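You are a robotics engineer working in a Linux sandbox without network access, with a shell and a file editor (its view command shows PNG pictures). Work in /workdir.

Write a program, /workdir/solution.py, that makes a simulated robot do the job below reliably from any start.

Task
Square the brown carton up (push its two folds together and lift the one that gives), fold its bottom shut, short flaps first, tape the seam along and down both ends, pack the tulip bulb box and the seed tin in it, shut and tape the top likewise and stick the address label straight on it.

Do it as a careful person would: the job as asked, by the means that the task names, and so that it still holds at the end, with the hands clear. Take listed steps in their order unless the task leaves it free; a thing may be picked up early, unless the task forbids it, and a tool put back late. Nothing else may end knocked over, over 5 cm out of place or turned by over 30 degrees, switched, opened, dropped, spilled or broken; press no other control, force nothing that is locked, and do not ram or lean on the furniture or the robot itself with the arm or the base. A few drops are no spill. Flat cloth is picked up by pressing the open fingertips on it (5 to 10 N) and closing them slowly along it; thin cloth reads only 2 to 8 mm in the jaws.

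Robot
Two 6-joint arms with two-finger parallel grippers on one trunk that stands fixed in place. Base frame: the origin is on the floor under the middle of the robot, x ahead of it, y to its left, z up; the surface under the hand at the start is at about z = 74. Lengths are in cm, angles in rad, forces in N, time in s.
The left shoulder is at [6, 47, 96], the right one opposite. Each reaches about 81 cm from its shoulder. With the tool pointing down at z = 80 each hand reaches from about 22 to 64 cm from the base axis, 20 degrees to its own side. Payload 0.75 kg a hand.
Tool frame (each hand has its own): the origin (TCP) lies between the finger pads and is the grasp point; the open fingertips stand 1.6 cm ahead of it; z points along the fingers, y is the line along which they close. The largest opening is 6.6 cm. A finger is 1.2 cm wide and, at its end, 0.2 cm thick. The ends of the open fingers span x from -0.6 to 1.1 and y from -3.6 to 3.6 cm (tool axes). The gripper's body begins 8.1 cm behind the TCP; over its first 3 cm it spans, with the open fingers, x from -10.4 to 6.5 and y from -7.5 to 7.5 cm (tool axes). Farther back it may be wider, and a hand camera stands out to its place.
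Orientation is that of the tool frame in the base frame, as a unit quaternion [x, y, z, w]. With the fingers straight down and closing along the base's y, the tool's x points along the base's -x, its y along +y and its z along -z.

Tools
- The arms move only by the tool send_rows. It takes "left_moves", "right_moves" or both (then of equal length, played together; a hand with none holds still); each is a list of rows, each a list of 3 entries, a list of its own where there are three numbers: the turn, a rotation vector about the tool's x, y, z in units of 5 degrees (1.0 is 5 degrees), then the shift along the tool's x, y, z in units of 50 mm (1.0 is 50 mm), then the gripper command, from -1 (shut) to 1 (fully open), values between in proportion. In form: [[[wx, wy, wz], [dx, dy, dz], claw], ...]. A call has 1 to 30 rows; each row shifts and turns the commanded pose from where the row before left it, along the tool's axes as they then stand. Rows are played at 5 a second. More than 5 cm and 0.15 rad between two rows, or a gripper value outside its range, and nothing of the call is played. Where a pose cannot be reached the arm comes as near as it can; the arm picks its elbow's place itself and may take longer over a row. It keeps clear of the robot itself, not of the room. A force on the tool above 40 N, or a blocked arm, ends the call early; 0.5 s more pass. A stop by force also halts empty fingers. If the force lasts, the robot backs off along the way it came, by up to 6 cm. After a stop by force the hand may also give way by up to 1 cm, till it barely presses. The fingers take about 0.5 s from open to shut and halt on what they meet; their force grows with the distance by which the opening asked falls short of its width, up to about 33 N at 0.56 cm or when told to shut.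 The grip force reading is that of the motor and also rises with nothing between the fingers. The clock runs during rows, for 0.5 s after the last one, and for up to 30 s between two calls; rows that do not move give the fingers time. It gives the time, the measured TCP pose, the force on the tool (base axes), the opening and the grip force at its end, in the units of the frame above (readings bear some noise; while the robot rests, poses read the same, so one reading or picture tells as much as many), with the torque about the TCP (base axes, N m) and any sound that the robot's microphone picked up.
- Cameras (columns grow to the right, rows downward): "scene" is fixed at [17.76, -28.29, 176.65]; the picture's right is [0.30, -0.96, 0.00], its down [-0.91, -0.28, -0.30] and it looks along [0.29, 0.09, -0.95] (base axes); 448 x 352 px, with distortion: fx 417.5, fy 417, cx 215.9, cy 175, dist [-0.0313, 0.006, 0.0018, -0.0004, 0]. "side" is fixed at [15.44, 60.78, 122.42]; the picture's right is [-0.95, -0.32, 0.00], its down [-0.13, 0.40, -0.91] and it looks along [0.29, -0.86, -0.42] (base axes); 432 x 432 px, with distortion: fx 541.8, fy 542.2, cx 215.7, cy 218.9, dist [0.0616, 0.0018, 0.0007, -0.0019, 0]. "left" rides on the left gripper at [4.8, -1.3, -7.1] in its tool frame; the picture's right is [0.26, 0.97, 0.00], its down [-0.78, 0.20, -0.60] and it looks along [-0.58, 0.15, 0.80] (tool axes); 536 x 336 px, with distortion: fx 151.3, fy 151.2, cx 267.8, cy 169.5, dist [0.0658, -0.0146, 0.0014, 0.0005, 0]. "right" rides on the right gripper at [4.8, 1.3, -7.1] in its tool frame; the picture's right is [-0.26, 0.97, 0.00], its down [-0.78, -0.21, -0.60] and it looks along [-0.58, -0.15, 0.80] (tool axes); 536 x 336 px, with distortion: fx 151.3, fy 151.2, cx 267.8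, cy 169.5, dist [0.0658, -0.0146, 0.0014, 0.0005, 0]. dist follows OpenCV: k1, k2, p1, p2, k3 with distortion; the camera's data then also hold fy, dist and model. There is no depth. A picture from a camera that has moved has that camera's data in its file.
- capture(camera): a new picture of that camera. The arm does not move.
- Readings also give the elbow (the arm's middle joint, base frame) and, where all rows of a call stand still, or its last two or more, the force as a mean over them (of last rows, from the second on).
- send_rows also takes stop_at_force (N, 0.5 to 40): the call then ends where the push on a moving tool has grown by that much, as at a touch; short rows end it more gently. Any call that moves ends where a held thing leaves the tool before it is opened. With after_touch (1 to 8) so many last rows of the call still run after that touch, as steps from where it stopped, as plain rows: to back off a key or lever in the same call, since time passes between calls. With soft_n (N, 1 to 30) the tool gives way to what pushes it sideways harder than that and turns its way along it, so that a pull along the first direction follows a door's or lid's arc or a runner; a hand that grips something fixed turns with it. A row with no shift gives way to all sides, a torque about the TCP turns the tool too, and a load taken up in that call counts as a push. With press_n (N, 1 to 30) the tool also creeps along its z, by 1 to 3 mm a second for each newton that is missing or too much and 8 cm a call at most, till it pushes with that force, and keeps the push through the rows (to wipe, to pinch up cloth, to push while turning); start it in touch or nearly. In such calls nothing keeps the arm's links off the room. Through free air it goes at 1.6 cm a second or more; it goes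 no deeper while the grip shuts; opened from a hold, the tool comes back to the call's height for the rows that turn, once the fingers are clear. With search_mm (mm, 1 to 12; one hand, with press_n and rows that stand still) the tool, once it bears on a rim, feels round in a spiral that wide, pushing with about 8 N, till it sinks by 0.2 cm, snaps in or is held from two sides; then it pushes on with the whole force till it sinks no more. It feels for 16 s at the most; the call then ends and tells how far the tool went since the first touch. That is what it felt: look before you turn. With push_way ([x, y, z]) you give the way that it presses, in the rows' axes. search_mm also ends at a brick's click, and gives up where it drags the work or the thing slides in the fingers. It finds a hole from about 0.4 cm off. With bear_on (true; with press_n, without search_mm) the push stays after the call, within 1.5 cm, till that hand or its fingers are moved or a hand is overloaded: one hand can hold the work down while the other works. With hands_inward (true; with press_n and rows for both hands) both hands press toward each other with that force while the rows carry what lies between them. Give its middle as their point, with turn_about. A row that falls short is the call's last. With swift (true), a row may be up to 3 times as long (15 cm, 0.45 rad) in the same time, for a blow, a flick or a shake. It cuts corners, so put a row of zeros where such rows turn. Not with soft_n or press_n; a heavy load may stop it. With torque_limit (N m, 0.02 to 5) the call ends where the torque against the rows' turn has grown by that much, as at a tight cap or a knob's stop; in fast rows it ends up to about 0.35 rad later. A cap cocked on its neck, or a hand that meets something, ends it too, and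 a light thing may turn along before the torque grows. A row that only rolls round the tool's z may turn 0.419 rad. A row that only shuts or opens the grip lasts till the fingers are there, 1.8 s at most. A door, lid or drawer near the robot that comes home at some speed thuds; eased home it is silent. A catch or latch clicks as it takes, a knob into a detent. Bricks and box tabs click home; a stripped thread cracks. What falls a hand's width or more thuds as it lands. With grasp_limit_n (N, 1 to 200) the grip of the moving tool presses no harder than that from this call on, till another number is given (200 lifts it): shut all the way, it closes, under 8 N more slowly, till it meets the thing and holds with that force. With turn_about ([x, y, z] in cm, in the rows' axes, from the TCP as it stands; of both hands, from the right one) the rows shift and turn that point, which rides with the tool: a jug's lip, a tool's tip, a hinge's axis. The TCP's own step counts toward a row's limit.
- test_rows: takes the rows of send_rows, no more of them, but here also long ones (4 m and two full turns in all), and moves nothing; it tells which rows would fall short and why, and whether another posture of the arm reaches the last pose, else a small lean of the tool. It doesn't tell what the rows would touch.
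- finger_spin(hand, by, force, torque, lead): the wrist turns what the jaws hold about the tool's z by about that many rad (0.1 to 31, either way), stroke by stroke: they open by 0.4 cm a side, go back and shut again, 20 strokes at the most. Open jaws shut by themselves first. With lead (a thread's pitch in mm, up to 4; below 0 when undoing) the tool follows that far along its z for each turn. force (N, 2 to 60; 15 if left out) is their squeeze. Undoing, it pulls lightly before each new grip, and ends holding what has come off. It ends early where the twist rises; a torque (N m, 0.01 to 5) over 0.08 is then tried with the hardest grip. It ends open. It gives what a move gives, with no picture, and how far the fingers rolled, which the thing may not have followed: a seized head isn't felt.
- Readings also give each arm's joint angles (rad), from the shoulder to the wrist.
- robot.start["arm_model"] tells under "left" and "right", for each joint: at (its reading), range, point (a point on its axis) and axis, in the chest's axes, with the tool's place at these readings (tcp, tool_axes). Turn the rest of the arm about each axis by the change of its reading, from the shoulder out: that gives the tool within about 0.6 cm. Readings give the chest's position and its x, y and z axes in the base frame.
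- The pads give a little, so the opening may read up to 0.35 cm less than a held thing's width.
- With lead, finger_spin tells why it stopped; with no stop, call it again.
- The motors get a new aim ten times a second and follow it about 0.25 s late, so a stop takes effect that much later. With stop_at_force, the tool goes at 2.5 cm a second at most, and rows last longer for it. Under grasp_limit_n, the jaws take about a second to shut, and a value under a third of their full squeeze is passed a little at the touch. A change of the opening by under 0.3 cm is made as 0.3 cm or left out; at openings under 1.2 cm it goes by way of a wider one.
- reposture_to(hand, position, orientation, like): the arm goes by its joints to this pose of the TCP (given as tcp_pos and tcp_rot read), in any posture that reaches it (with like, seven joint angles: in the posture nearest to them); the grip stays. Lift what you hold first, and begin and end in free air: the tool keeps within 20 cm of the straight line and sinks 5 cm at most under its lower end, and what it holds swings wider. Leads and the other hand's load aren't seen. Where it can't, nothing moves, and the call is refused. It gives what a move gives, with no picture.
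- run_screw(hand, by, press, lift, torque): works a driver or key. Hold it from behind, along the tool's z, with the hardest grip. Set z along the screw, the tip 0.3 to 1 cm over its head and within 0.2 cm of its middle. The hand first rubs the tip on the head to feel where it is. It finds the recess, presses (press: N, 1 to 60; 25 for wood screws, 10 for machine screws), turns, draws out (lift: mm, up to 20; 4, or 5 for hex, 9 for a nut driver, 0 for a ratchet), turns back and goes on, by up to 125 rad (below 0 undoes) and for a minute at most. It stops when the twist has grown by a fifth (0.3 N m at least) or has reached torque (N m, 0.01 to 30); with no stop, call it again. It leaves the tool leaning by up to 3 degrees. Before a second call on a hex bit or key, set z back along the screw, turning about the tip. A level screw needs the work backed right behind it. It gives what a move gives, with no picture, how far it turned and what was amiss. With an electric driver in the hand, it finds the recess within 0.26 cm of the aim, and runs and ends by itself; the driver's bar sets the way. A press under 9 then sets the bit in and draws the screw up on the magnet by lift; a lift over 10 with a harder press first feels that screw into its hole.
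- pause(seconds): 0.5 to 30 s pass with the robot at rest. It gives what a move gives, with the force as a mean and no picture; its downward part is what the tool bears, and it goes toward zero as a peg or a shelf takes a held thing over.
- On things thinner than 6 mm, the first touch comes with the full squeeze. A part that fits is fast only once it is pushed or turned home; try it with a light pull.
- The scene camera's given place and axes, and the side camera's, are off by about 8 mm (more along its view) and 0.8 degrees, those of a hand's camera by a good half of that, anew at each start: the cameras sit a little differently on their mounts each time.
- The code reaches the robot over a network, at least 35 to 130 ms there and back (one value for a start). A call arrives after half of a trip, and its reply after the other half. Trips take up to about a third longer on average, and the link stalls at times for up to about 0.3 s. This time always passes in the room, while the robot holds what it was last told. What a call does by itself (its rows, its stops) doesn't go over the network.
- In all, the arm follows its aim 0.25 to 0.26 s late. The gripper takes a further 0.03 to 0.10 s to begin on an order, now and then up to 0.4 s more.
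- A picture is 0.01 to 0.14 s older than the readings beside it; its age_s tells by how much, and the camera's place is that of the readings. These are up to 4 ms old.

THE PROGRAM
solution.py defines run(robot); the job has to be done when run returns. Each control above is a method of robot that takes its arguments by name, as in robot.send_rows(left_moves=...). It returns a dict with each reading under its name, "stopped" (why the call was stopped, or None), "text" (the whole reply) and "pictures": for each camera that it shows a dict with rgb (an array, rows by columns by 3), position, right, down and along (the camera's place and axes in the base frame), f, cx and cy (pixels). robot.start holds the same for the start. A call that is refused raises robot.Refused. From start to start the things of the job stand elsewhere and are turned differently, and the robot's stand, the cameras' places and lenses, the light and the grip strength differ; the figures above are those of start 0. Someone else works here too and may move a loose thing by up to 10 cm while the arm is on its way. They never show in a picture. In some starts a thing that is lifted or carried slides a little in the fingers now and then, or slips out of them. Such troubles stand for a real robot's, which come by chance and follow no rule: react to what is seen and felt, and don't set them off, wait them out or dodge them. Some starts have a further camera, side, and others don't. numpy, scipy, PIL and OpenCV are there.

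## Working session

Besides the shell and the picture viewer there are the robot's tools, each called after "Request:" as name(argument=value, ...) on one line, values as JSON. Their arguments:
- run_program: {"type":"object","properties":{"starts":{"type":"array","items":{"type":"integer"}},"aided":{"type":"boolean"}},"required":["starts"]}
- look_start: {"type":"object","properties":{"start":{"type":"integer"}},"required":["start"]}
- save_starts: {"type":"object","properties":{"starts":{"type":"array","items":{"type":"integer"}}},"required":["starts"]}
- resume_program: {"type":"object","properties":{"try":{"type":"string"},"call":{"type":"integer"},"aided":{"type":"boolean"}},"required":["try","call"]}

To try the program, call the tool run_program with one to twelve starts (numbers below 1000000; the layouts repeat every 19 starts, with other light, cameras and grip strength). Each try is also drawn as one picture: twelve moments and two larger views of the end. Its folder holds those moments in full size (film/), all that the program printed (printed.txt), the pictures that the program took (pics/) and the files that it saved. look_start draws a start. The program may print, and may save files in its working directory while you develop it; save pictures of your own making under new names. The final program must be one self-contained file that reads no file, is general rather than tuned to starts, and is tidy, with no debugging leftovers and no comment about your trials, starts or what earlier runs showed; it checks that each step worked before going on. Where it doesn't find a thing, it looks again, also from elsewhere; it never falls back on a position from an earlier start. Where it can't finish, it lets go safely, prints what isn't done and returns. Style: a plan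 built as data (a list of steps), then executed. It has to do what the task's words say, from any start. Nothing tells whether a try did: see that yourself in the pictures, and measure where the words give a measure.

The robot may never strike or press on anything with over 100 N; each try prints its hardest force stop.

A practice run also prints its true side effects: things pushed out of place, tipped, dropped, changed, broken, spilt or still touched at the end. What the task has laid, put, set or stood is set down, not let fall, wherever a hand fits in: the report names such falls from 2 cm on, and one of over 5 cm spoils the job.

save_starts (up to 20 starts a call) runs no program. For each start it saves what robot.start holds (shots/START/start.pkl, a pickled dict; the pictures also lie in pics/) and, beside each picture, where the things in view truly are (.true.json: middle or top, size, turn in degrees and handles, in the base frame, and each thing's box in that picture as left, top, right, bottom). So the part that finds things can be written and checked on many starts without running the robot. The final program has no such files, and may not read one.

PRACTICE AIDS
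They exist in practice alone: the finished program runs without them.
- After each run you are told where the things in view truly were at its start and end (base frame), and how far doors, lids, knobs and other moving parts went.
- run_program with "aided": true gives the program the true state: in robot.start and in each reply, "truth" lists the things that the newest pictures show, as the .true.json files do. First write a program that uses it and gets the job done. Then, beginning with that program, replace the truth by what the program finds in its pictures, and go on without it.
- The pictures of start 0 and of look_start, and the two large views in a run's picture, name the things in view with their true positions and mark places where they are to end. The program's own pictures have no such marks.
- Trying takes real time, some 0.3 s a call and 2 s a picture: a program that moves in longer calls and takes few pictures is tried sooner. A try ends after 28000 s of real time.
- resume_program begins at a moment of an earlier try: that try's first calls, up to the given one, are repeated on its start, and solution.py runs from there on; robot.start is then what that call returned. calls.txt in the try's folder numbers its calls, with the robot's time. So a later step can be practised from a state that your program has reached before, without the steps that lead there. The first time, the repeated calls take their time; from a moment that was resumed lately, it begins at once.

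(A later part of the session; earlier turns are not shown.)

```bash
cd /workdir && ls runs | tail -15 && wc -l src/* && cat mk.py
```

```text
109_start45
110_start49
111_start20
111_start32
111_start36
111_start43
111_start45
111_start47
111_start48
111_start49
111_start50
111_start52
111_start53
111_start54
mock
   214 src/10_geometry.py
   260 src/20_rig.py
   254 src/30_camera.py
    95 src/35_fit.py
   105 src/40_things.py
   176 src/45_job.py
   211 src/55_square.py
   184 src/60_close.py
   195 src/65_tape.py
   159 src/70_pack.py
    74 src/75_label.py
   206 src/80_plan.py
   286 src/85_steps.py
  2419 total
# mk.py EXP [N... | RUN:CK] : build solution.py from src/*.py + dev.py + EXP; dry-run it
import sys,glob,base64,subprocess,os
s=''.join(open(f).read() for f in sorted(glob.glob('src/[0-8]*.py')))+open('dev.py').read(); a=sys.argv[2:]
if a and ':' in a[0]:
    r,c=a[0].split(':'); d=(glob.glob(f'runs/{r}') or glob.glob(f'runs/{int(r):03d}_*'))[0]
    s+=f"SAVED={base64.b64encode(open(f'{d}/ck_{c}.bin','rb').read())!r}\n"
    print(os.path.basename(d),[l for l in open(d+'/log.txt') if f'== {c} ' in l][-1:]); a=[str(int(d.split('start')[-1])%19)]
open('solution.py','w').write(s+open(sys.argv[1]).read())
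if a: subprocess.run(['python3','mock2.py',*a])
```

```bash
cd /workdir && cat src/45_job.py src/85_steps.py
```

```text
# ---------------------------------------------------------------- finding the things

LOOKOUT = {"left": tip(vec(24, 14, 108), aim(-25, 78)), "right": tip(vec(26, -38, 108), aim(0, 78))}
ALL_ROUND = range(-180, 180, 10)
# Angles of an end's flaps: near, far, left and right.
OPEN, CREASED, STRAINED, AJAR, SHUT = (0, 0, 0, 0), (0, 0, 53, 53), (0, 12, 80, 80), (5, 50, 85, 85), (90, 90, 90, 90)
HELD = 34, 0, 0.2, 0.5, 0, 0  # how the gun mostly hangs in the pinch


def held_pose(angle, along, across, up, roll, yaw):
    """The gun in the tool's frame, swung by angle from the fingers' line."""
    R = turn(Y, angle - 90) @ rot(rad(vec(roll, 0, yaw)))
    return Pose(R @ vec(along, across, up), R)


class Job:
    """The robot and what is known of the things on its table."""

    def __init__(self, robot):
        self.rig = Rig(robot)
        self.eyes = Eyes(self.rig)
        self.attempt = 0  # of the step at hand
        self.table = self.leaflet = self.label = self.gun = None
        self.flat, self.angle = None, 0  # the lying carton's left fold, and how far it is raised
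        self.box, self.flaps = None, OPEN  # the middle of the standing carton's upper creases, and the flaps there
        self.gun_side = 1  # -1 where the gun has fallen on its other side
        self.held, self.slant = None, 0  # the gun in the right hand, and its angle to the fingers
        self.holding = None  # how the left hand holds the flaps down
        self.items, self.filled = {}, 0  # where the items are, and how much of the carton's floor they cover
        self.places = {}  # where the carton is to be for each stage, and where the gun belongs
        self.label_grip = None  # azimuth and pitch of the fingers that hold the label

    def views(self, lookouts=HANDS):
        """The scene camera's picture, then those of the hands, raised over the table."""
        yield self.eyes.look()
        for hand in lookouts:
            self.rig.fly(**{hand: LOOKOUT[hand]})
            self.rig.stay(hand, rows=2)
            picture = self.eyes.look(hand)
            self.rig.park(hand)
            yield picture

    def find(self, name, seek, needed, lookouts=HANDS):
        for picture in self.views(lookouts):
            place, extras, match = seek(picture)
            self.report(name, place, extras, match, picture)
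            if match >= needed:
                return place, extras
        raise Trouble(f"the {name} is not to be seen")

    def fixtures(self, with_gun=True):
        return [STAND, *self.leaflet, *feeder_blocks(self.label), *(gun_blocks(self.gun) if with_gun else ())]

    def clearance(self, points, aim_at=None):
        """The gap between points and all things but the one that is aimed at."""
        blocks = self.fixtures(aim_at is not self.gun)
        blocks += [item_block(item, place) for item, place in self.items.items() if item is not aim_at]
        blocks += [box_block(self.box, FLAP * (self.flaps != SHUT))] if self.box else []
        return min(block.distance(points).min() for block in blocks)

    def find_table(self):
        """The table's outline, and the leaflet that leans at its back."""
        picture, grid = self.eyes.look(), floor_grid()
        wood = morph(morph(is_green(picture.sample(picture.log, grid)), cv2.MORPH_CLOSE, 3), cv2.MORPH_OPEN, 7)
        if wood.sum() * CELL**2 < 1500:
            raise Trouble("the table is not to be seen")
        self.table = ConvexHull(grid[wood, :2]).equations
        pale = (picture.sample(picture.shades["pale"], grid) > 0) & (self.inland(grid) > 0)
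        for block in feeder_blocks(self.label):
            pale &= block.distance(grid, level=True) > 5
        sheet, self.leaflet = largest(morph(pale, cv2.MORPH_CLOSE, 3)), []
        if sheet.sum() * CELL**2 > 130:
            middle, (s, t), yaw = cv2.minAreaRect(grid[sheet, :2].astype(np.float32))
            self.leaflet = [Block(Place(vec(*middle, TABLE) + 0.5 * z * X, yaw), both_ways(s / 2), both_ways(t / 2), (0, z + 4))
                            for z in (0, 4, 8, 12)]

    def inland(self, points):
        """How far within the table's outline points lie."""
        return -(points[..., :2] @ self.table[:, :2].T + self.table[:, 2]).max(-1)

    def find_label(self):
        def barred(points):
            return box_block(self.box).distance(points, level=True) < 2 if self.box else False

        self.label, _ = self.find("label", lambda picture: locate(
            [picture], label_shape, search(picture, feeder_shape(), LABEL_LEVEL, ALL_ROUND, barred)), 0.55)

    def find_gun(self):
        def seek(picture):
            found = [(locate([picture], lambda: gun_shape(side), search(picture, gun_shape(side)[:2], GUN_LEVEL, ALL_ROUND)), side)
                     for side in (1, -1)]
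            return max(((place, [side], match) for (place, _, match), side in found), key=lambda found: found[2])

        self.gun, (self.gun_side,) = self.find("tape gun", seek, 0.5, ["right"])

    def seek_item(self, picture, item):
        near = [(block, 7) for block in self.leaflet] + [(block, 1) for block in feeder_blocks(self.label)]
        near += [(item_block(TULIPS, self.items[TULIPS]), 1)] if item == TIN else []

        def barred(points):
            return np.any([self.inland(points) < -1, *[block.distance(points, level=True) < by for block, by in near]], 0)

        guesses = [search(picture, item_shape(item), TABLE, range(0, 180, 10) if item.oblong else [0], barred)]
        guesses += [self.items[item]] if item in self.items else []
        return max((locate([picture], lambda: item_shape(item), guess) for guess in guesses), key=lambda found: found[2])

    def find_item(self, item):
        self.items[item], _ = self.find(item.name, lambda picture: self.seek_item(picture, item), 0.6)
        return self.items[item]

    def confirm_item(self, item):
        """Make sure, from the left hand just over it, that an item is still where it was seen."""
        picture, place = self.eyes.look("left"), self.items[item]
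        seen, _, match = locate([picture], lambda: item_shape(item), place)
        self.report(item.name, seen, (), match, picture)
        if match < 0.3 or norm(seen.p - place.p) > 0.9 or item.oblong and abs(seen.yaw - place.yaw) > 8:
            raise Trouble(f"the {item.name} has been moved")

    def bright_area(self, place, *halves):
        """How much of a level rectangle shows paper or metal."""
        picture, points = self.eyes.look(), place.world(cuboid(*[np.arange(-half, half, CELL) for half in halves], 0))
        self.trace("floor", (picture.sample(picture.shades["metal"], points[None]) > 0).sum() * CELL**2)
        return (picture.sample(picture.shades["metal"], points[None]) > 0).sum() * CELL**2

    def find_lying_carton(self):
        """From one side, raised walls can look like a shifted carton; so a fit near what is expected counts for more."""
        angles = (2,) if self.angle < 8 else (2, 15, 23, 33, 48, 68, 87, 105)

        def merit(found):
            place, (angle,), match = found
            return match - (min(0.03 * norm(place.p - self.flat.p) + 0.003 * abs(angle - self.angle), 0.15) if self.flat else 0)

        def seek(picture):
            return max((locate([picture], tube_shape, search(picture, tube_shape(angle), TABLE, range(-135, -39, 5)),
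                               [angle], (3, 3, 10, min(angle / 2, 6))) for angle in angles), key=merit)

        self.flat, (self.angle,) = self.find("lying carton", seek, 0.6)

    def find_box(self, near, flaps, lookouts=HANDS):
        """Look for the standing carton near a place, then all over; give its shear."""
        level, shut = near.p[2], flaps == SHUT
        bends = [0.1] * 4 if shut else (20 if flaps == AJAR else 1.5, 5 + flaps[1], 3, 3)
        spread = 2, 2, 8, 8 if level == ON_FLAPS and not shut else 1, *bends, 0.12, 0.12
        top = [("card", cuboid(both_ways(LONG), both_ways(WIDE), 0))]

        def seek(picture):
            guesses = near, search(picture, top, level, near.yaw + np.arange(-60, 61, 10))
            return max((locate([picture], lambda *x: box_shape(level, *x), guess, (0, *flaps, 0, 0), spread)
                        for guess in guesses), key=lambda found: found[2])

        self.box, extras = self.find("standing carton", seek, 0.5 if shut else 0.55, lookouts)
        self.flaps = flaps
        return extras[0]

    def find_gun_in_hand(self):
        """See how far the gun has swung in the pinch, from above and from between the left fingers."""
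        tool, pictures = self.rig.right.pose, [self.eyes.look(), self.eyes.look("left")]
        shape = gun_shape() + [("card", cuboid((21, 24.3), (-2.2, -2), (-2.4, 2.4)))]

        def model(x):
            held = held_pose(*x)
            return [(shade, (corners @ held.R.T + held.p) @ tool.R.T + tool.p) for shade, corners in shape]

        x, match = max((fit(pictures, model, vec(angle, *HELD[1:]), (8, 0.5, 0.2, 0.3, 1.5, 1.5))
                        for angle in range(20, 70, 8)), key=lambda found: found[1])
        self.report("held", None, x, match, pictures[0])
        if match < 0.12:
            raise Trouble("the tape gun is not to be seen in the hand")
        self.hold_gun(held_pose(*x))

    def hold_gun(self, held):
        self.held = held
        self.slant = deg(np.arctan2(held.R[0, 0], held.R[2, 0]))
        self.rig.right.bear(GUN_WEIGHT, *[held.p + held.R @ point for point in (GUN_CENTRE, ROLLER)])


# ---------------------------------------------------------------- the steps and their checks

def calibrate(job):
    job.rig.park()
    views = job.eyes.survey("left") + job.eyes.survey("right")
    expect(len(views) > 5, "the hand cameras did not make out the table")
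    misfit = job.eyes.calibrate(views)
    job.trace("misfit", misfit)
    for hand in HANDS:
        expect(sum(view[0] == hand and m < 60 for view, m in zip(views, misfit)) > 3, f"the {hand} views disagree")


def take_stock(job):
    job.find_label()
    job.find_table()
    job.find_gun()
    job.find_lying_carton()
    for item in (TULIPS, TIN):
        job.find_item(item)
    job.places = {"gun": job.gun, "flat": lying_place(job),
                  "bottom": standing_place(job, ON_FLAPS, standing_needs(ON_FLAPS), 67.5, 12),
                  "packing": standing_place(job, ON_BOTTOM, standing_needs(ON_BOTTOM)[:1], 59, 24),
                  "top": standing_place(job, ON_BOTTOM, standing_needs(ON_BOTTOM), 66.5, 12)}
    job.trace("places")


def clear_way(job, item):
    room = working_room(job)
    if item_strain(job, item, job.find_item(item), room) > 0.1:
        move_item(job, item, waiting_place(job, item, room))
        expect(item_strain(job, item, job.find_item(item), room) < 1, f"the {item.name} is still in the way")


def place_carton(job):
    def off():
        return max(norm(job.flat.at(s) - goal.at(s)) for s in (0, FLAT))

    def good():
        return off() < 1.5 or off() < 4 and lying_strain(job, job.flat) < lying_strain(job, goal) + 1 + 2 * job.attempt

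    goal = job.places["flat"]
    job.find_lying_carton()
    if not good():
        slide_carton(job, goal)
        job.find_lying_carton()
        expect(good(), "the flat carton did not come along")


def open_carton(job):
    job.find_lying_carton()
    if job.angle < 12:
        place_carton(job)
        crack_carton(job, 36 + 2 * min(job.attempt, 3))
        job.find_lying_carton()
    expect(job.angle >= 12, "the fold did not give")


def square_carton(job):
    job.find_lying_carton()
    overbend_carton(job, best_shift(job, job.flat, lying_needs()[-1], pinch_needs(85))[1])
    job.find_lying_carton()
    expect(72 < job.angle < 105, "the carton is not square")


def raise_carton(job):
    job.find_lying_carton()
    goal, top = job.places["bottom"], top_wall(job.flat, job.angle)

    def dislike(way):
        leeway = job.rig.right.posture(to_near_flap(top, *way) + standing_up(top, goal, *way))[0]
        return needs[way].strain(job, job.flat) + way[0] / 10 + abs(way[1]) / 50 + shortfall(20 * (leeway - 0.1))

    needs = pinch_needs(job.angle)
    job.trace("pinch", min(needs, key=dislike))
    stand_carton(job, goal, *min(needs, key=dislike))
    job.find_box(job.box, OPEN)


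def bring_carton(job, stage, within=2):
    """Shift the carton till it stands square at its place for a stage; on a new try, aim past that by what was missing."""
    goal = job.places[stage]
    for attempt in range(4):
        shear = job.find_box(job.box, job.flaps)
        off = max(norm(goal.p - job.box.p), abs(goal.yaw - job.box.yaw) / 3)
        if max(off - within, abs(shear) / 2 - 2) < max(attempt - 1, 0):
            return
        expect(attempt < 3, "the carton did not come along")
        shift_carton(job, goal.toward(job.box, -0.7 * (attempt > 0 and off < 4)))


def fold_short_flaps(job, stage):
    bring_carton(job, stage, 3)
    crease_short_flaps(job)
    job.rig.park()
    job.find_box(job.box, CREASED)


def fold_first_long_flap(job, stage):
    bring_carton(job, stage, 3.5)
    if job.flaps == AJAR:
        catch_far_flap(job)
    else:
        pin_short_flaps(job)
        job.trace("box")
        fold_far_flap(job)
    job.trace("box")


def fold_second_long_flap(job):
    holding, job.holding, job.flaps = job.holding, None, AJAR
    if holding != across_seam:
        fold_near_flap(job, 0 if holding else 6)
        job.trace("box")
        hand_over_flaps(job)
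        job.rig.park("right")
    job.find_box(job.box, SHUT, lookouts=())
    job.holding = across_seam


def fetch_gun(job):
    job.find_box(job.box, SHUT, lookouts=())
    job.find_gun()
    take_gun(job)


def tape_seam(job):
    rig, strip = job.rig, Strip(job)
    strip.start()
    strip.run_along()
    strip.finish()
    rig.move(left=[shifted(rig.left.target, by) for by in (3 * Z, job.box.way(-10, 8, 14))], push={"left": 0 * Z})
    job.holding = None
    rig.park("left")


def put_gun_back(job):
    def at_home():
        job.find_gun()
        return job.gun_side > 0 and norm(job.gun.at(9) - home.at(9)) < 4 and abs(wrap(job.gun.yaw - home.yaw)) < 25

    home = job.places["gun"]
    if not job.held and not at_home():
        job.rig.left.grip = 1
        job.rig.fly(left=shifted(across_seam(job.box), 3 * Z))
        take_gun(job)
        job.rig.park("left")
    if job.held:
        return_gun(job)
    expect(at_home(), "the tape gun is out of place")
    job.find_box(job.box, SHUT)


def turn_carton(job):
    bring_carton(job, "bottom", 3.5 - 2.5 * job.attempt)
    turn_over(job)
    job.find_box(job.box, OPEN)


def pack_item(job, item):
    def contents():
        return job.bright_area(job.box.moved(z=-3), LONG - 0.5, WIDE - 0.5)

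    def inside():
        job.find_box(job.box, OPEN)
        return (contents() > job.filled + item.length * item.width / 3
                or box_block(job.box).distance(job.find_item(item).p, level=True) < 0)

    if not inside():
        pack(job, item)
        expect(inside(), f"the {item.name} is not in the carton")
    job.filled = contents()


def clear_feeder(job):
    job.find_label()
    job.places["labelling"] = labelling_place(job)
    job.trace("az", job.places["labelling"].p - job.box.p)
    bring_carton(job, "labelling", 1.8)


def fetch_label(job):
    job.find_label()
    grips = label_grips(job)
    take_label(job, *min(grips, key=lambda grip: label_strain(job.box, *grips[grip])))
    job.trace("az", job.label_grip)
    ahead = Place(tip_of(job.rig.left.pose), job.box.yaw).moved(4, 0, -2)
    expect(job.bright_area(ahead, 3, 4) > 8, "the label is not in the fingers")


def label_carton(job):
    stick_label(job)
    job.find_box(job.box, SHUT)
    label, _ = job.find("label", lambda picture: locate([picture], label_shape, job.box.moved(t=LABEL_SIDE)), 0.5)
    expect(abs(label.yaw - job.box.yaw) < 10, "the label is not straight")


Step = namedtuple("Step", "what action details tries back", defaults=((), 1, 0))  # back: steps to repeat before a new try

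PLAN = [
    Step("calibrate the arms", calibrate, tries=2),
    Step("find the things", take_stock, tries=2),
    Step("stand the tulip bulb box out of the way", clear_way, (TULIPS,), 4),
    Step("stand the seed tin out of the way", clear_way, (TIN,), 4),
    Step("slide the flat carton to where there is room", place_carton, tries=4),
    Step("push the folds together and lift one", open_carton, tries=8),
    Step("square the carton up", square_carton, tries=3),
    Step("stand the carton bottom up", raise_carton),
    Step("fold the bottom's short flaps", fold_short_flaps, ("bottom",), 2),
    Step("fold the bottom's far long flap", fold_first_long_flap, ("bottom",), 4),
    Step("fold the bottom's near long flap", fold_second_long_flap, tries=3, back=1),
    Step("take the tape gun", fetch_gun, tries=4),
    Step("tape the bottom", tape_seam, tries=3, back=2),
    Step("put the tape gun back", put_gun_back, tries=4),
    Step("turn the carton over", turn_carton, tries=2),
    Step("pack the tulip bulb box", pack_item, (TULIPS,), 3),
    Step("pack the seed tin", pack_item, (TIN,), 3),
    Step("slide the carton to where both arms reach it", bring_carton, ("top",), 2),
    Step("fold the top's short flaps", fold_short_flaps, ("top",), 2),
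    Step("fold the top's far long flap", fold_first_long_flap, ("top",), 4),
    Step("fold the top's near long flap", fold_second_long_flap, tries=3, back=1),
    Step("take the tape gun again", fetch_gun, tries=4),
    Step("tape the top", tape_seam, tries=3, back=2),
    Step("put the tape gun back again", put_gun_back, tries=4),
    Step("make room at the label feeder", clear_feeder, tries=2),
    Step("peel the label off the feeder", fetch_label, tries=3),
    Step("stick the label on", label_carton),
]


def back_off(rig, arm):
    """Take the load off the fingers, whether they squeeze or spread, and draw them back."""
    if arm.grip < grip_for(arm.width - 0.15):
        rig.jaws(**{arm.hand: 1})
    elif grip_for(arm.width) < arm.grip < 1:
        rig.jaws(**{arm.hand: grip_for(arm.width / 2)})
    back = shifted(arm.target, 2 * Z - 5 * arm.target.R[:, 2])
    if not arm.parked and arm.leeway(arm.goal, [arm.target, back]) > 0:
        rig.move(**{arm.hand: back}, step=1.5)


def let_go(job, hands):
    """Stop pushing, lay the gun down and take the hands clear; tell whether that worked."""
    rig = job.rig
    for _ in range(3):
        try:
            if job.held and rig.right.width > 1.5:
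                return_gun(job)
            job.held = None
            rig.right.bear()
            rig.play({hand: [rig.arms[hand].q] * 3 for hand in hands}, push=dict.fromkeys(hands, 0 * Z))
            for hand in hands:
                back_off(rig, rig.arms[hand])
            rig.park(*hands)
            return True
        except Trouble as trouble:
            print(f"Trouble with letting go: {trouble}")
    return False


def carry_out(job, plan, done=0):
    """Work through the plan; give the number of steps done."""
    failures = [0] * len(plan)
    while done < len(plan):
        step, job.attempt = plan[done], failures[done]
        job.trace("step", done)
        try:
            step.action(job, *step.details)
            done += 1
        except Trouble as trouble:
            print(f"Trouble with '{step.what}': {trouble}")
            failures[done] += 1
            if not let_go(job, HANDS[bool(job.holding):]) or failures[done] == step.tries:
                let_go(job, HANDS)
                break
            done -= step.back
    return done


def run(robot):
    done = carry_out(Job(robot), PLAN)
    if done < len(PLAN):
        print("Not done:", "; ".join(step.what for step in PLAN[done:]))
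    else:
        print("The carton is packed, taped and labelled.")
```

```bash
cd /workdir && cat src/40_things.py src/55_square.py
```

```text
# ---------------------------------------------------------------- the things' measures and shapes

CARD, FLAP = 0.35, 7.5
LONG, WIDE, HIGH = 10.68, 7.68, 5.15  # from the carton's middle to its walls' and long flaps' creases
FLAT = 2 * (LONG + WIDE)  # from fold to fold of the flat carton
ON_FLAPS, ON_BOTTOM = TABLE + 2 * HIGH + FLAP - 0.05, TABLE + 2 * HIGH + 0.1  # heights of the upper creases
ROLLER, ROLLER_RADIUS = vec(23.45, -3.27, 0), 1.25  # in the gun's frame, from the handle's middle
NOSE, GUN_LEVEL = 24.0, TABLE + 2.9
GUN_WEIGHT, GUN_CENTRE = 4.0, vec(13, 1.2, 0)
PAD_GRIP = 1.07  # torque (N cm) that the pads hold for each newton of squeeze
PINCH = 0.6  # how far ahead of the TCP a handle pivots
LABEL, LABEL_LEVEL = (11.4, 7.6), TABLE + 7.5

# An item's stowage: how far right of the carton's middle it goes, and the turn, tilt and lean of the hand there.
Item = namedtuple("Item", "name length width height oblong weight stowage")
TULIPS = Item("tulip bulb box", 13.0, 5.2, 7.0, True, 1.5, (-0.3, 90, 5, 0))
TIN = Item("seed tin", 5.5, 5.5, 7.5, False, 1.0, (-5.7, 141, 1, 16))


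def both_ways(half):
    return -half, half


def tube_shape(angle):
    """The lying carton, from its left fold, with its side walls raised by angle."""
    s, z = 2 * WIDE * cos(angle), 2 * WIDE * abs(sin(angle))
    ends, width = vec(0.22, 2 * LONG - 0.22), both_ways(HIGH + FLAP + 0.1)
    return [("card", np.vstack([cuboid(ends, width, (0, CARD)), cuboid(ends + s, width, z + 1.5 * CARD)]))]


def box_shape(level, shear=0, near=0, far=0, left=0, right=0, *sway):
    """The standing carton, from the middle of its upper creases, with its flaps bent in by these angles."""
    def walls(z):
        return cuboid(both_ways(LONG + CARD / 2), both_ways(WIDE + CARD / 2), z)

    def flap(out, half, reach, z, angle):
        crease = np.outer(both_ways(half), np.cross(Z, out)) + (reach + CARD / 2) * out + z * Z
        return np.vstack([crease, crease + FLAP * (cos(angle) * Z - sin(angle) * out)])

    parts = [walls((-2 * HIGH, 0))]
    if level == ON_FLAPS:
        parts.append(np.vstack([walls(-2 * HIGH), walls(TABLE - level) + (*sway, 0)]))
    if near < 80:
        parts += [flap(-Y, LONG - 0.2, WIDE, 0, near), flap(Y, LONG - 0.2, WIDE, 0, far)]
    if left < 30:
        parts += [flap(-X, WIDE - 0.3, LONG, -0.4, left), flap(X, WIDE - 0.3, LONG, -0.4, right)]
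    parts = [("card", part) for part in parts] + [("lit card", walls(CARD / 2))] * int(near >= 80)
    return [(shade, part + np.outer(part[:, 1] * sin(shear), X)) for shade, part in parts]


def item_shape(item):
    if item.oblong:
        return [("pale", cuboid(both_ways(item.length / 2), both_ways(item.width / 2), (0, item.height)))]
    return [("metal", drum(0, 0, item.height, item.width / 2))]


def label_shape():
    return [("paper", cuboid(both_ways(LABEL[0] / 2), both_ways(LABEL[1] / 2), 0))]


def feeder_shape():
    """The label, and the feeder's top on three sides of it."""
    rims = ((6.2, 8.5), (-6, 6)), ((-3, 8), (4.3, 6)), ((-3, 8), (-6, -4.3))
    return label_shape() + [("grey", cuboid(s, t, 0)) for s, t in rims]


def gun_shape(side=1):
    """The lying gun, with its roll up (side 1) or with its side plate up (side -1)."""
    plate = vec((5, -1.4, -2.8), (24.1, -3.9, -2.8), (24.2, -3, -2.8), (16, 4.3, -2.8), (5, 4.3, -2.8))
    parts = [("red", cuboid((-6, 5.5 + side / 2), (-1.2, 1.2), (-1.7, 1.7))),
             ("red", drum(12.4, 2.5, 2.5, 3.8)) if side > 0 else ("pale", plate), ("card", drum(12.4, 2.5, (-2.4, 2.4), 5.5))]
    return [(shade, corners * (1, side, side)) for shade, corners in parts]


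class Block:
    """A level box that stands for a thing in the way."""

    def __init__(self, place, s, t, z):
        low, high = vec(s, t, z).T
        self.place, self.half = place.moved(*(low + high) / 2), (high - low) / 2

    def distance(self, points, level=False):
        return (np.abs(self.place.local(points)) - self.half)[..., :2 if level else 3].max(-1)


def item_block(item, place):
    return Block(place, both_ways(item.length / 2), both_ways(item.width / 2), (0, item.height))


def box_block(box, flaps=0):
    return Block(box, both_ways(LONG + CARD / 2), both_ways(WIDE + CARD / 2), (TABLE - box.p[2], CARD + flaps))


def feeder_blocks(label):
    return [Block(label, (-3.3, 8.6), (-6.2, 6.2), (-9, 0)), Block(label, (-5.7, 0), (-3.8, 3.8), (-3, 0))]


def gun_blocks(gun):
    return [Block(gun, s, t, (-4, 2.9)) for s, t in (((-6, 6), (-1.2, 1.2)), ((5, 18), (-3, 8)), ((18, 24.7), (-4.5, 3)))]


ORIGIN = Place((0, 0, 0), 0)
STAND = Block(ORIGIN, (-40, STAND_FRONT), (-90, 90), (0, STAND_TOP))


# ---------------------------------------------------------------- squaring the carton and standing it up
# The lying carton's frame has its origin on the table at the left fold, and s toward the right fold.

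def on_flat(flat, z):
    return flat.tool(FLAT / 2, 0, z, 180, 90, 90)


def at_left_fold(flat, s, z, pitch=66):
    return flat.tool(s, 0, z, 0, pitch, -90)


def at_right_fold(flat, s, z, pitch=92):
    return flat.tool(FLAT + s + 0.2 + 0.015 * (pitch - 80), 0, z, 180, pitch, 90)


def behind_left_fold(flat, s, z=0, angle=0):
    """The open left hand as a stop: on the table while the wall is a wedge, flatter once the wall is steep."""
    steep = np.interp(angle, (55, 85), (0, 1))
    return flat.tool(s, 0, z + 0.6 + 1.1 * steep, 0, 38 - 7 * steep)


def span_at(angle):
    """The right jaws open along with the fold, or it wedges between the fingertips."""
    return np.interp(angle, (55, 100, 125), (4.9, 6.2, 6.6))


def astride_fold(flat, angle, sink=0.6):
    """The open right hand, with one finger on the top wall and the other outside the raised right fold."""
    depth = np.interp(angle, (40, 65), (2.2, 1.5))
    pitch = deg(np.arccos(depth / span_at(angle)))
    back = span_at(angle) / 2 * sin(pitch) + depth / np.tan(rad(max(angle, pitch)))
    s, z = 2 * (LONG + WIDE * cos(angle)) + 0.15, CARD + 2 * WIDE * sin(angle)
    return flat.tool(s - back, 0, z - sink - depth / 2, 180, pitch, 90)


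def slide_carton(job, goal):
    """Press on the flat carton and take it along, circling a little where it has to turn much."""
    rig, start = job.rig, job.flat
    ends = [place.moved(FLAT / 2) for place in (start, goal)]
    laps = int(max(0, abs(wrap(goal.yaw - start.yaw)) / 2 - norm(ends[1].p - ends[0].p)) / 7 + 0.8)
    path = []
    for share in np.linspace(0, 1, 8 * laps + 2):
        middle, round_about = ends[0].toward(ends[1], share), 1.2 * (heading(360 * laps * share) - X)
        twist = 0.6 * wrap(middle.yaw - start.yaw)  # the fingertips slip round by some of their turn
        path.append(on_flat(Place(middle.p + round_about, middle.yaw + twist).moved(-FLAT / 2), 0.7))
    rig.right.grip = 1
    rig.fly(right=[on_flat(start, 12), *path])
    rig.move(right=on_flat(start, 2.5))
    rig.settle("right")
    rig.move(right=path[0], step=0.6)
    rig.press(right=np.clip(rig.right.force[2] - 26, -9, 0) * Z)
    rig.move(right=path, step=0.7, swing=0.04, hold=2)
    for _ in range(2):
        lag = (path[-1].p - rig.right.pose.p) * (1, 1, 0)
        rig.move(right=shifted(rig.right.target, lag), step=0.7, hold=1)
    rig.move(right=path[-1])
    rig.press(right=0 * Z)
    rig.move(right=shifted(path[-1], 11 * Z))
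    rig.park()
    job.flat = goal


def crack_carton(job, force):
    """Push the two folds together, and lift the right one as it gives."""
    rig, flat = job.rig, job.flat

    def rising(angle, off=0):
        return flat.tool(2 * (LONG + WIDE * cos(angle)) + 0.25 + off, 0, 2 * WIDE * sin(angle) - 0.6, 180, 87, 90)

    def squeeze(push):
        push = norm(rig.right.capped(flat.way(-push)))
        return {"left": rig.left.capped(flat.way(0.8 * push, 0, -5 - 0.22 * push)), "right": flat.way(-push)}

    def span():
        return norm(tip_of(rig.right.pose) - tip_of(rig.left.pose))

    def rise(angles, push):
        rig.move(left=[at_left_fold(flat, -0.3, left_z, np.interp(a, (35, 65), (66, 58))) for a in angles],
                 right=[rising(a) for a in angles], step=1, push=squeeze(push))
        job.trace("hands")

    job.angle = 22
    rig.left.grip = rig.right.grip = -1
    rig.fly(left=[at_left_fold(flat, *stage) for stage in ((-2, 10, 62), (-1, 0), (-1, 0, 58))],
            right=[at_right_fold(flat, 1, 12), at_right_fold(flat, 1, 0), rising(70)])
    rig.move(left=at_left_fold(flat, -1, 3), right=at_right_fold(flat, 1, 3))
    rig.settle(*HANDS)
    rig.move(left=at_left_fold(flat, -1, 1.2), right=at_right_fold(flat, 1, 1.2), step=0.4)
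    rig.touch("left", at_left_fold(flat, -1, -1.5), 7)
    rig.press(left=-11 * Z)
    rig.touch("right", at_right_fold(flat, 1, -1.5), 7)
    (s, _, left_z), (_, _, right_z) = flat.local(tip_of(rig.left.target)), flat.local(tip_of(rig.right.pose))
    flat = flat.moved(s + 0.3)
    rig.move(right=at_right_fold(flat, -0.3, right_z + 0.2, 89), step=0.3)
    for rows in (6, 2):
        rig.press(rows=rows, **squeeze(force))
    job.trace("hands")
    opened = span() - 0.9
    rig.move(right=at_right_fold(flat, -0.6, 2.1, 89), step=0.4)
    rig.move(right=at_right_fold(flat, -0.6, 2.1, 85), swing=0.02, hold=2, push=squeeze(force))
    rise(range(15, 36, 5), 12)
    if span() > opened:
        rig.press(rows=6, **squeeze(force))
        rise([35], 12)
    if span() < opened:
        rise(range(40, 71, 5), 6)
        back = [rising(55), rising(40), rising(35, 3)]
    else:
        back = [rising(20), rising(8), rising(8, 3)]
    rig.move(right=[*back, shifted(back[-1], 8 * Z)], step=1.5, push={"right": 0 * Z})
    rig.press(left=0 * Z)
    rig.move(left=[at_left_fold(flat, -1.8, 1, 58), at_left_fold(flat, -2.5, 10, 60)], step=1.5)
    rig.park()


def overbend_carton(job, shift):
    """Raise the walls, take the carton right by shift, and lean it well past square, so that it springs back to square."""
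    rig, flat, first = job.rig, job.flat, min(job.angle, 95)
    along, moved = flat.way(1), flat.moved(shift)
    near = shifted(astride_fold(flat, first, 0), 2.2 * along)
    outward = azimuth(flat.p - SHOULDER["left"])
    facing = outward + np.copysign(max(abs(flat.yaw - outward), 8), flat.yaw - outward)  # keeps the left wrist bent

    def stop(*stage, by=0):
        return behind_left_fold(Place(flat.at(by), facing), *stage)

    rig.left.grip, rig.right.grip = 1, grip_for(span_at(first))
    rig.fly(left=[stop(-3, 7, 90), stop(-2, 0, first), stop(0, 0, 100, by=shift)],
            right=[shifted(near, 8 * Z), near, astride_fold(flat, 100), astride_fold(moved, 135)])
    rig.move(left=stop(-1.8, 1.5, first), right=shifted(near, 1.5 * Z))
    rig.move(left=stop(-0.9, 1, first), right=near, step=0.5)
    rig.settle(*HANDS, within=0.2)
    if first < 55:
        rig.touch("left", stop(-0.9, -0.8, first), 7)
    low = np.clip(rig.left.target.p[2] - stop(0, 0, first).p[2], -0.4, 0.5)
    rig.move(left=stop(-0.6, low, first), right=astride_fold(flat, first + 1, 0), step=0.5,
             push={"left": -6 * (first < 55) * Z})
    job.trace("tube")
    for last, push, down in ((55, 4, 6), (100, 3, 0)):
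        angles = np.arange(last, first, -5)[::-1]
        if len(angles):
            rig.move(left=[stop(-0.4 - 0.005 * a, low * (a < 85), a) for a in angles],
                     right=[astride_fold(flat, a) for a in angles], step=1, grip={"right": grip_for(span_at(last))},
                     push={"left": 0.6 * push * along - down * Z, "right": -push * along})
            first = last
            job.trace("tube")
    if shift:
        rig.move(left=stop(-0.9, 0.3, 100, by=shift), right=astride_fold(moved, 100), step=1, push={"left": 2.5 * along})
    rig.move(right=astride_fold(moved, 100, 1), hold=1, push={"right": -4 * along - 7 * Z})
    rig.move(left=[stop(s, z, 100, by=shift) for s, z in ((-5, 2.5), (-8, 10), (-12, 19))], step=2, push={"left": 0 * Z})
    rig.move(right=[astride_fold(moved, a, 0.7) for a in (105, 110, 115, 120, 125)], step=1, grip={"right": 1})
    rig.touch("right", astride_fold(moved, 136), 9)
    rig.stay("right", rows=12)
    job.trace("tube")
    rig.move(right=[astride_fold(moved, a, 0.5) for a in range(125, 99, -5)], step=1, push={"right": 0 * Z})
    rig.move(right=shifted(rig.right.target, -8 * rig.right.target.R[:, 2]))
    rig.park()
    job.flat, job.angle = moved, 85


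def pinch_offset(swivel):
    """How far from the crease the fingertips stay, so that the swivelled hand's body keeps off the flap's edge."""
    return np.interp(abs(swivel), (12, 30), (1.3, 3.7))


def to_near_flap(top, pitch, swivel):
    """The way of the right hand onto the near flap of the lying carton's top wall."""
    def hand(depth, extra):
        R = aim(top.yaw + 90, pitch + extra, -90) @ turn(Y, swivel)
        return tip(top.at(0, -HIGH - pinch_offset(swivel)) - depth * R[:, 2], R)

    return [shifted(hand(9, 10), 7 * Z), shifted(hand(8.5, 5), -1.3 * Z), shifted(hand(4, 2), -0.5 * Z), hand(0, 0)]


def top_wall(flat, angle):
    return flat.moved(LONG + 2 * WIDE * cos(angle), 0, CARD / 2 + 2 * WIDE * sin(angle))


def standing_up(top, goal, pitch, swivel):
    """The way of the pinched flap from the lying carton to the one that stands on its top flaps."""
    def hand(place, z, pitch):
        return tip(place.at(z=z), aim(place.yaw + 90, pitch, -90) @ turn(Y, swivel))

    start, end = top.moved(t=-HIGH - pinch_offset(swivel)), goal.moved(t=WIDE, z=pinch_offset(swivel))
    return [hand(start, 11, pitch), hand(start.toward(end, 0.4), 15, 42), hand(end.moved(t=-3), 10, 72),
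            hand(end, 3.5, 87), hand(end, -0.3, 87), hand(end, 8, 80)]


def stand_carton(job, goal, pitch, swivel):
    """Pinch a bottom flap, let the carton hang from it, and set it down on its top flaps."""
    rig, top = job.rig, top_wall(job.flat, job.angle)
    approach, way = to_near_flap(top, pitch, swivel), standing_up(top, goal, pitch, swivel)
    rig.right.grip = 1
    rig.fly(right=approach + way)
    rig.move(right=approach[1])
    rig.settle("right")
    rig.move(right=approach[2:], step=1.5)
    for limit in (15, 200):
        if rig.right.width > 0.8:
            rig.jaws(rows=6, limit=limit, right=-1)
    job.trace("hands")
    rig.move(right=way[:4], push={"right": 0.9 * Z})
    rig.settle("right")
    rig.move(right=way[4], step=0.7, hold=1, push={"right": 0 * Z})
    job.trace("hands")
    rig.jaws(right=0)
    rig.move(right=way[5])
    rig.park()
    job.box = goal
```

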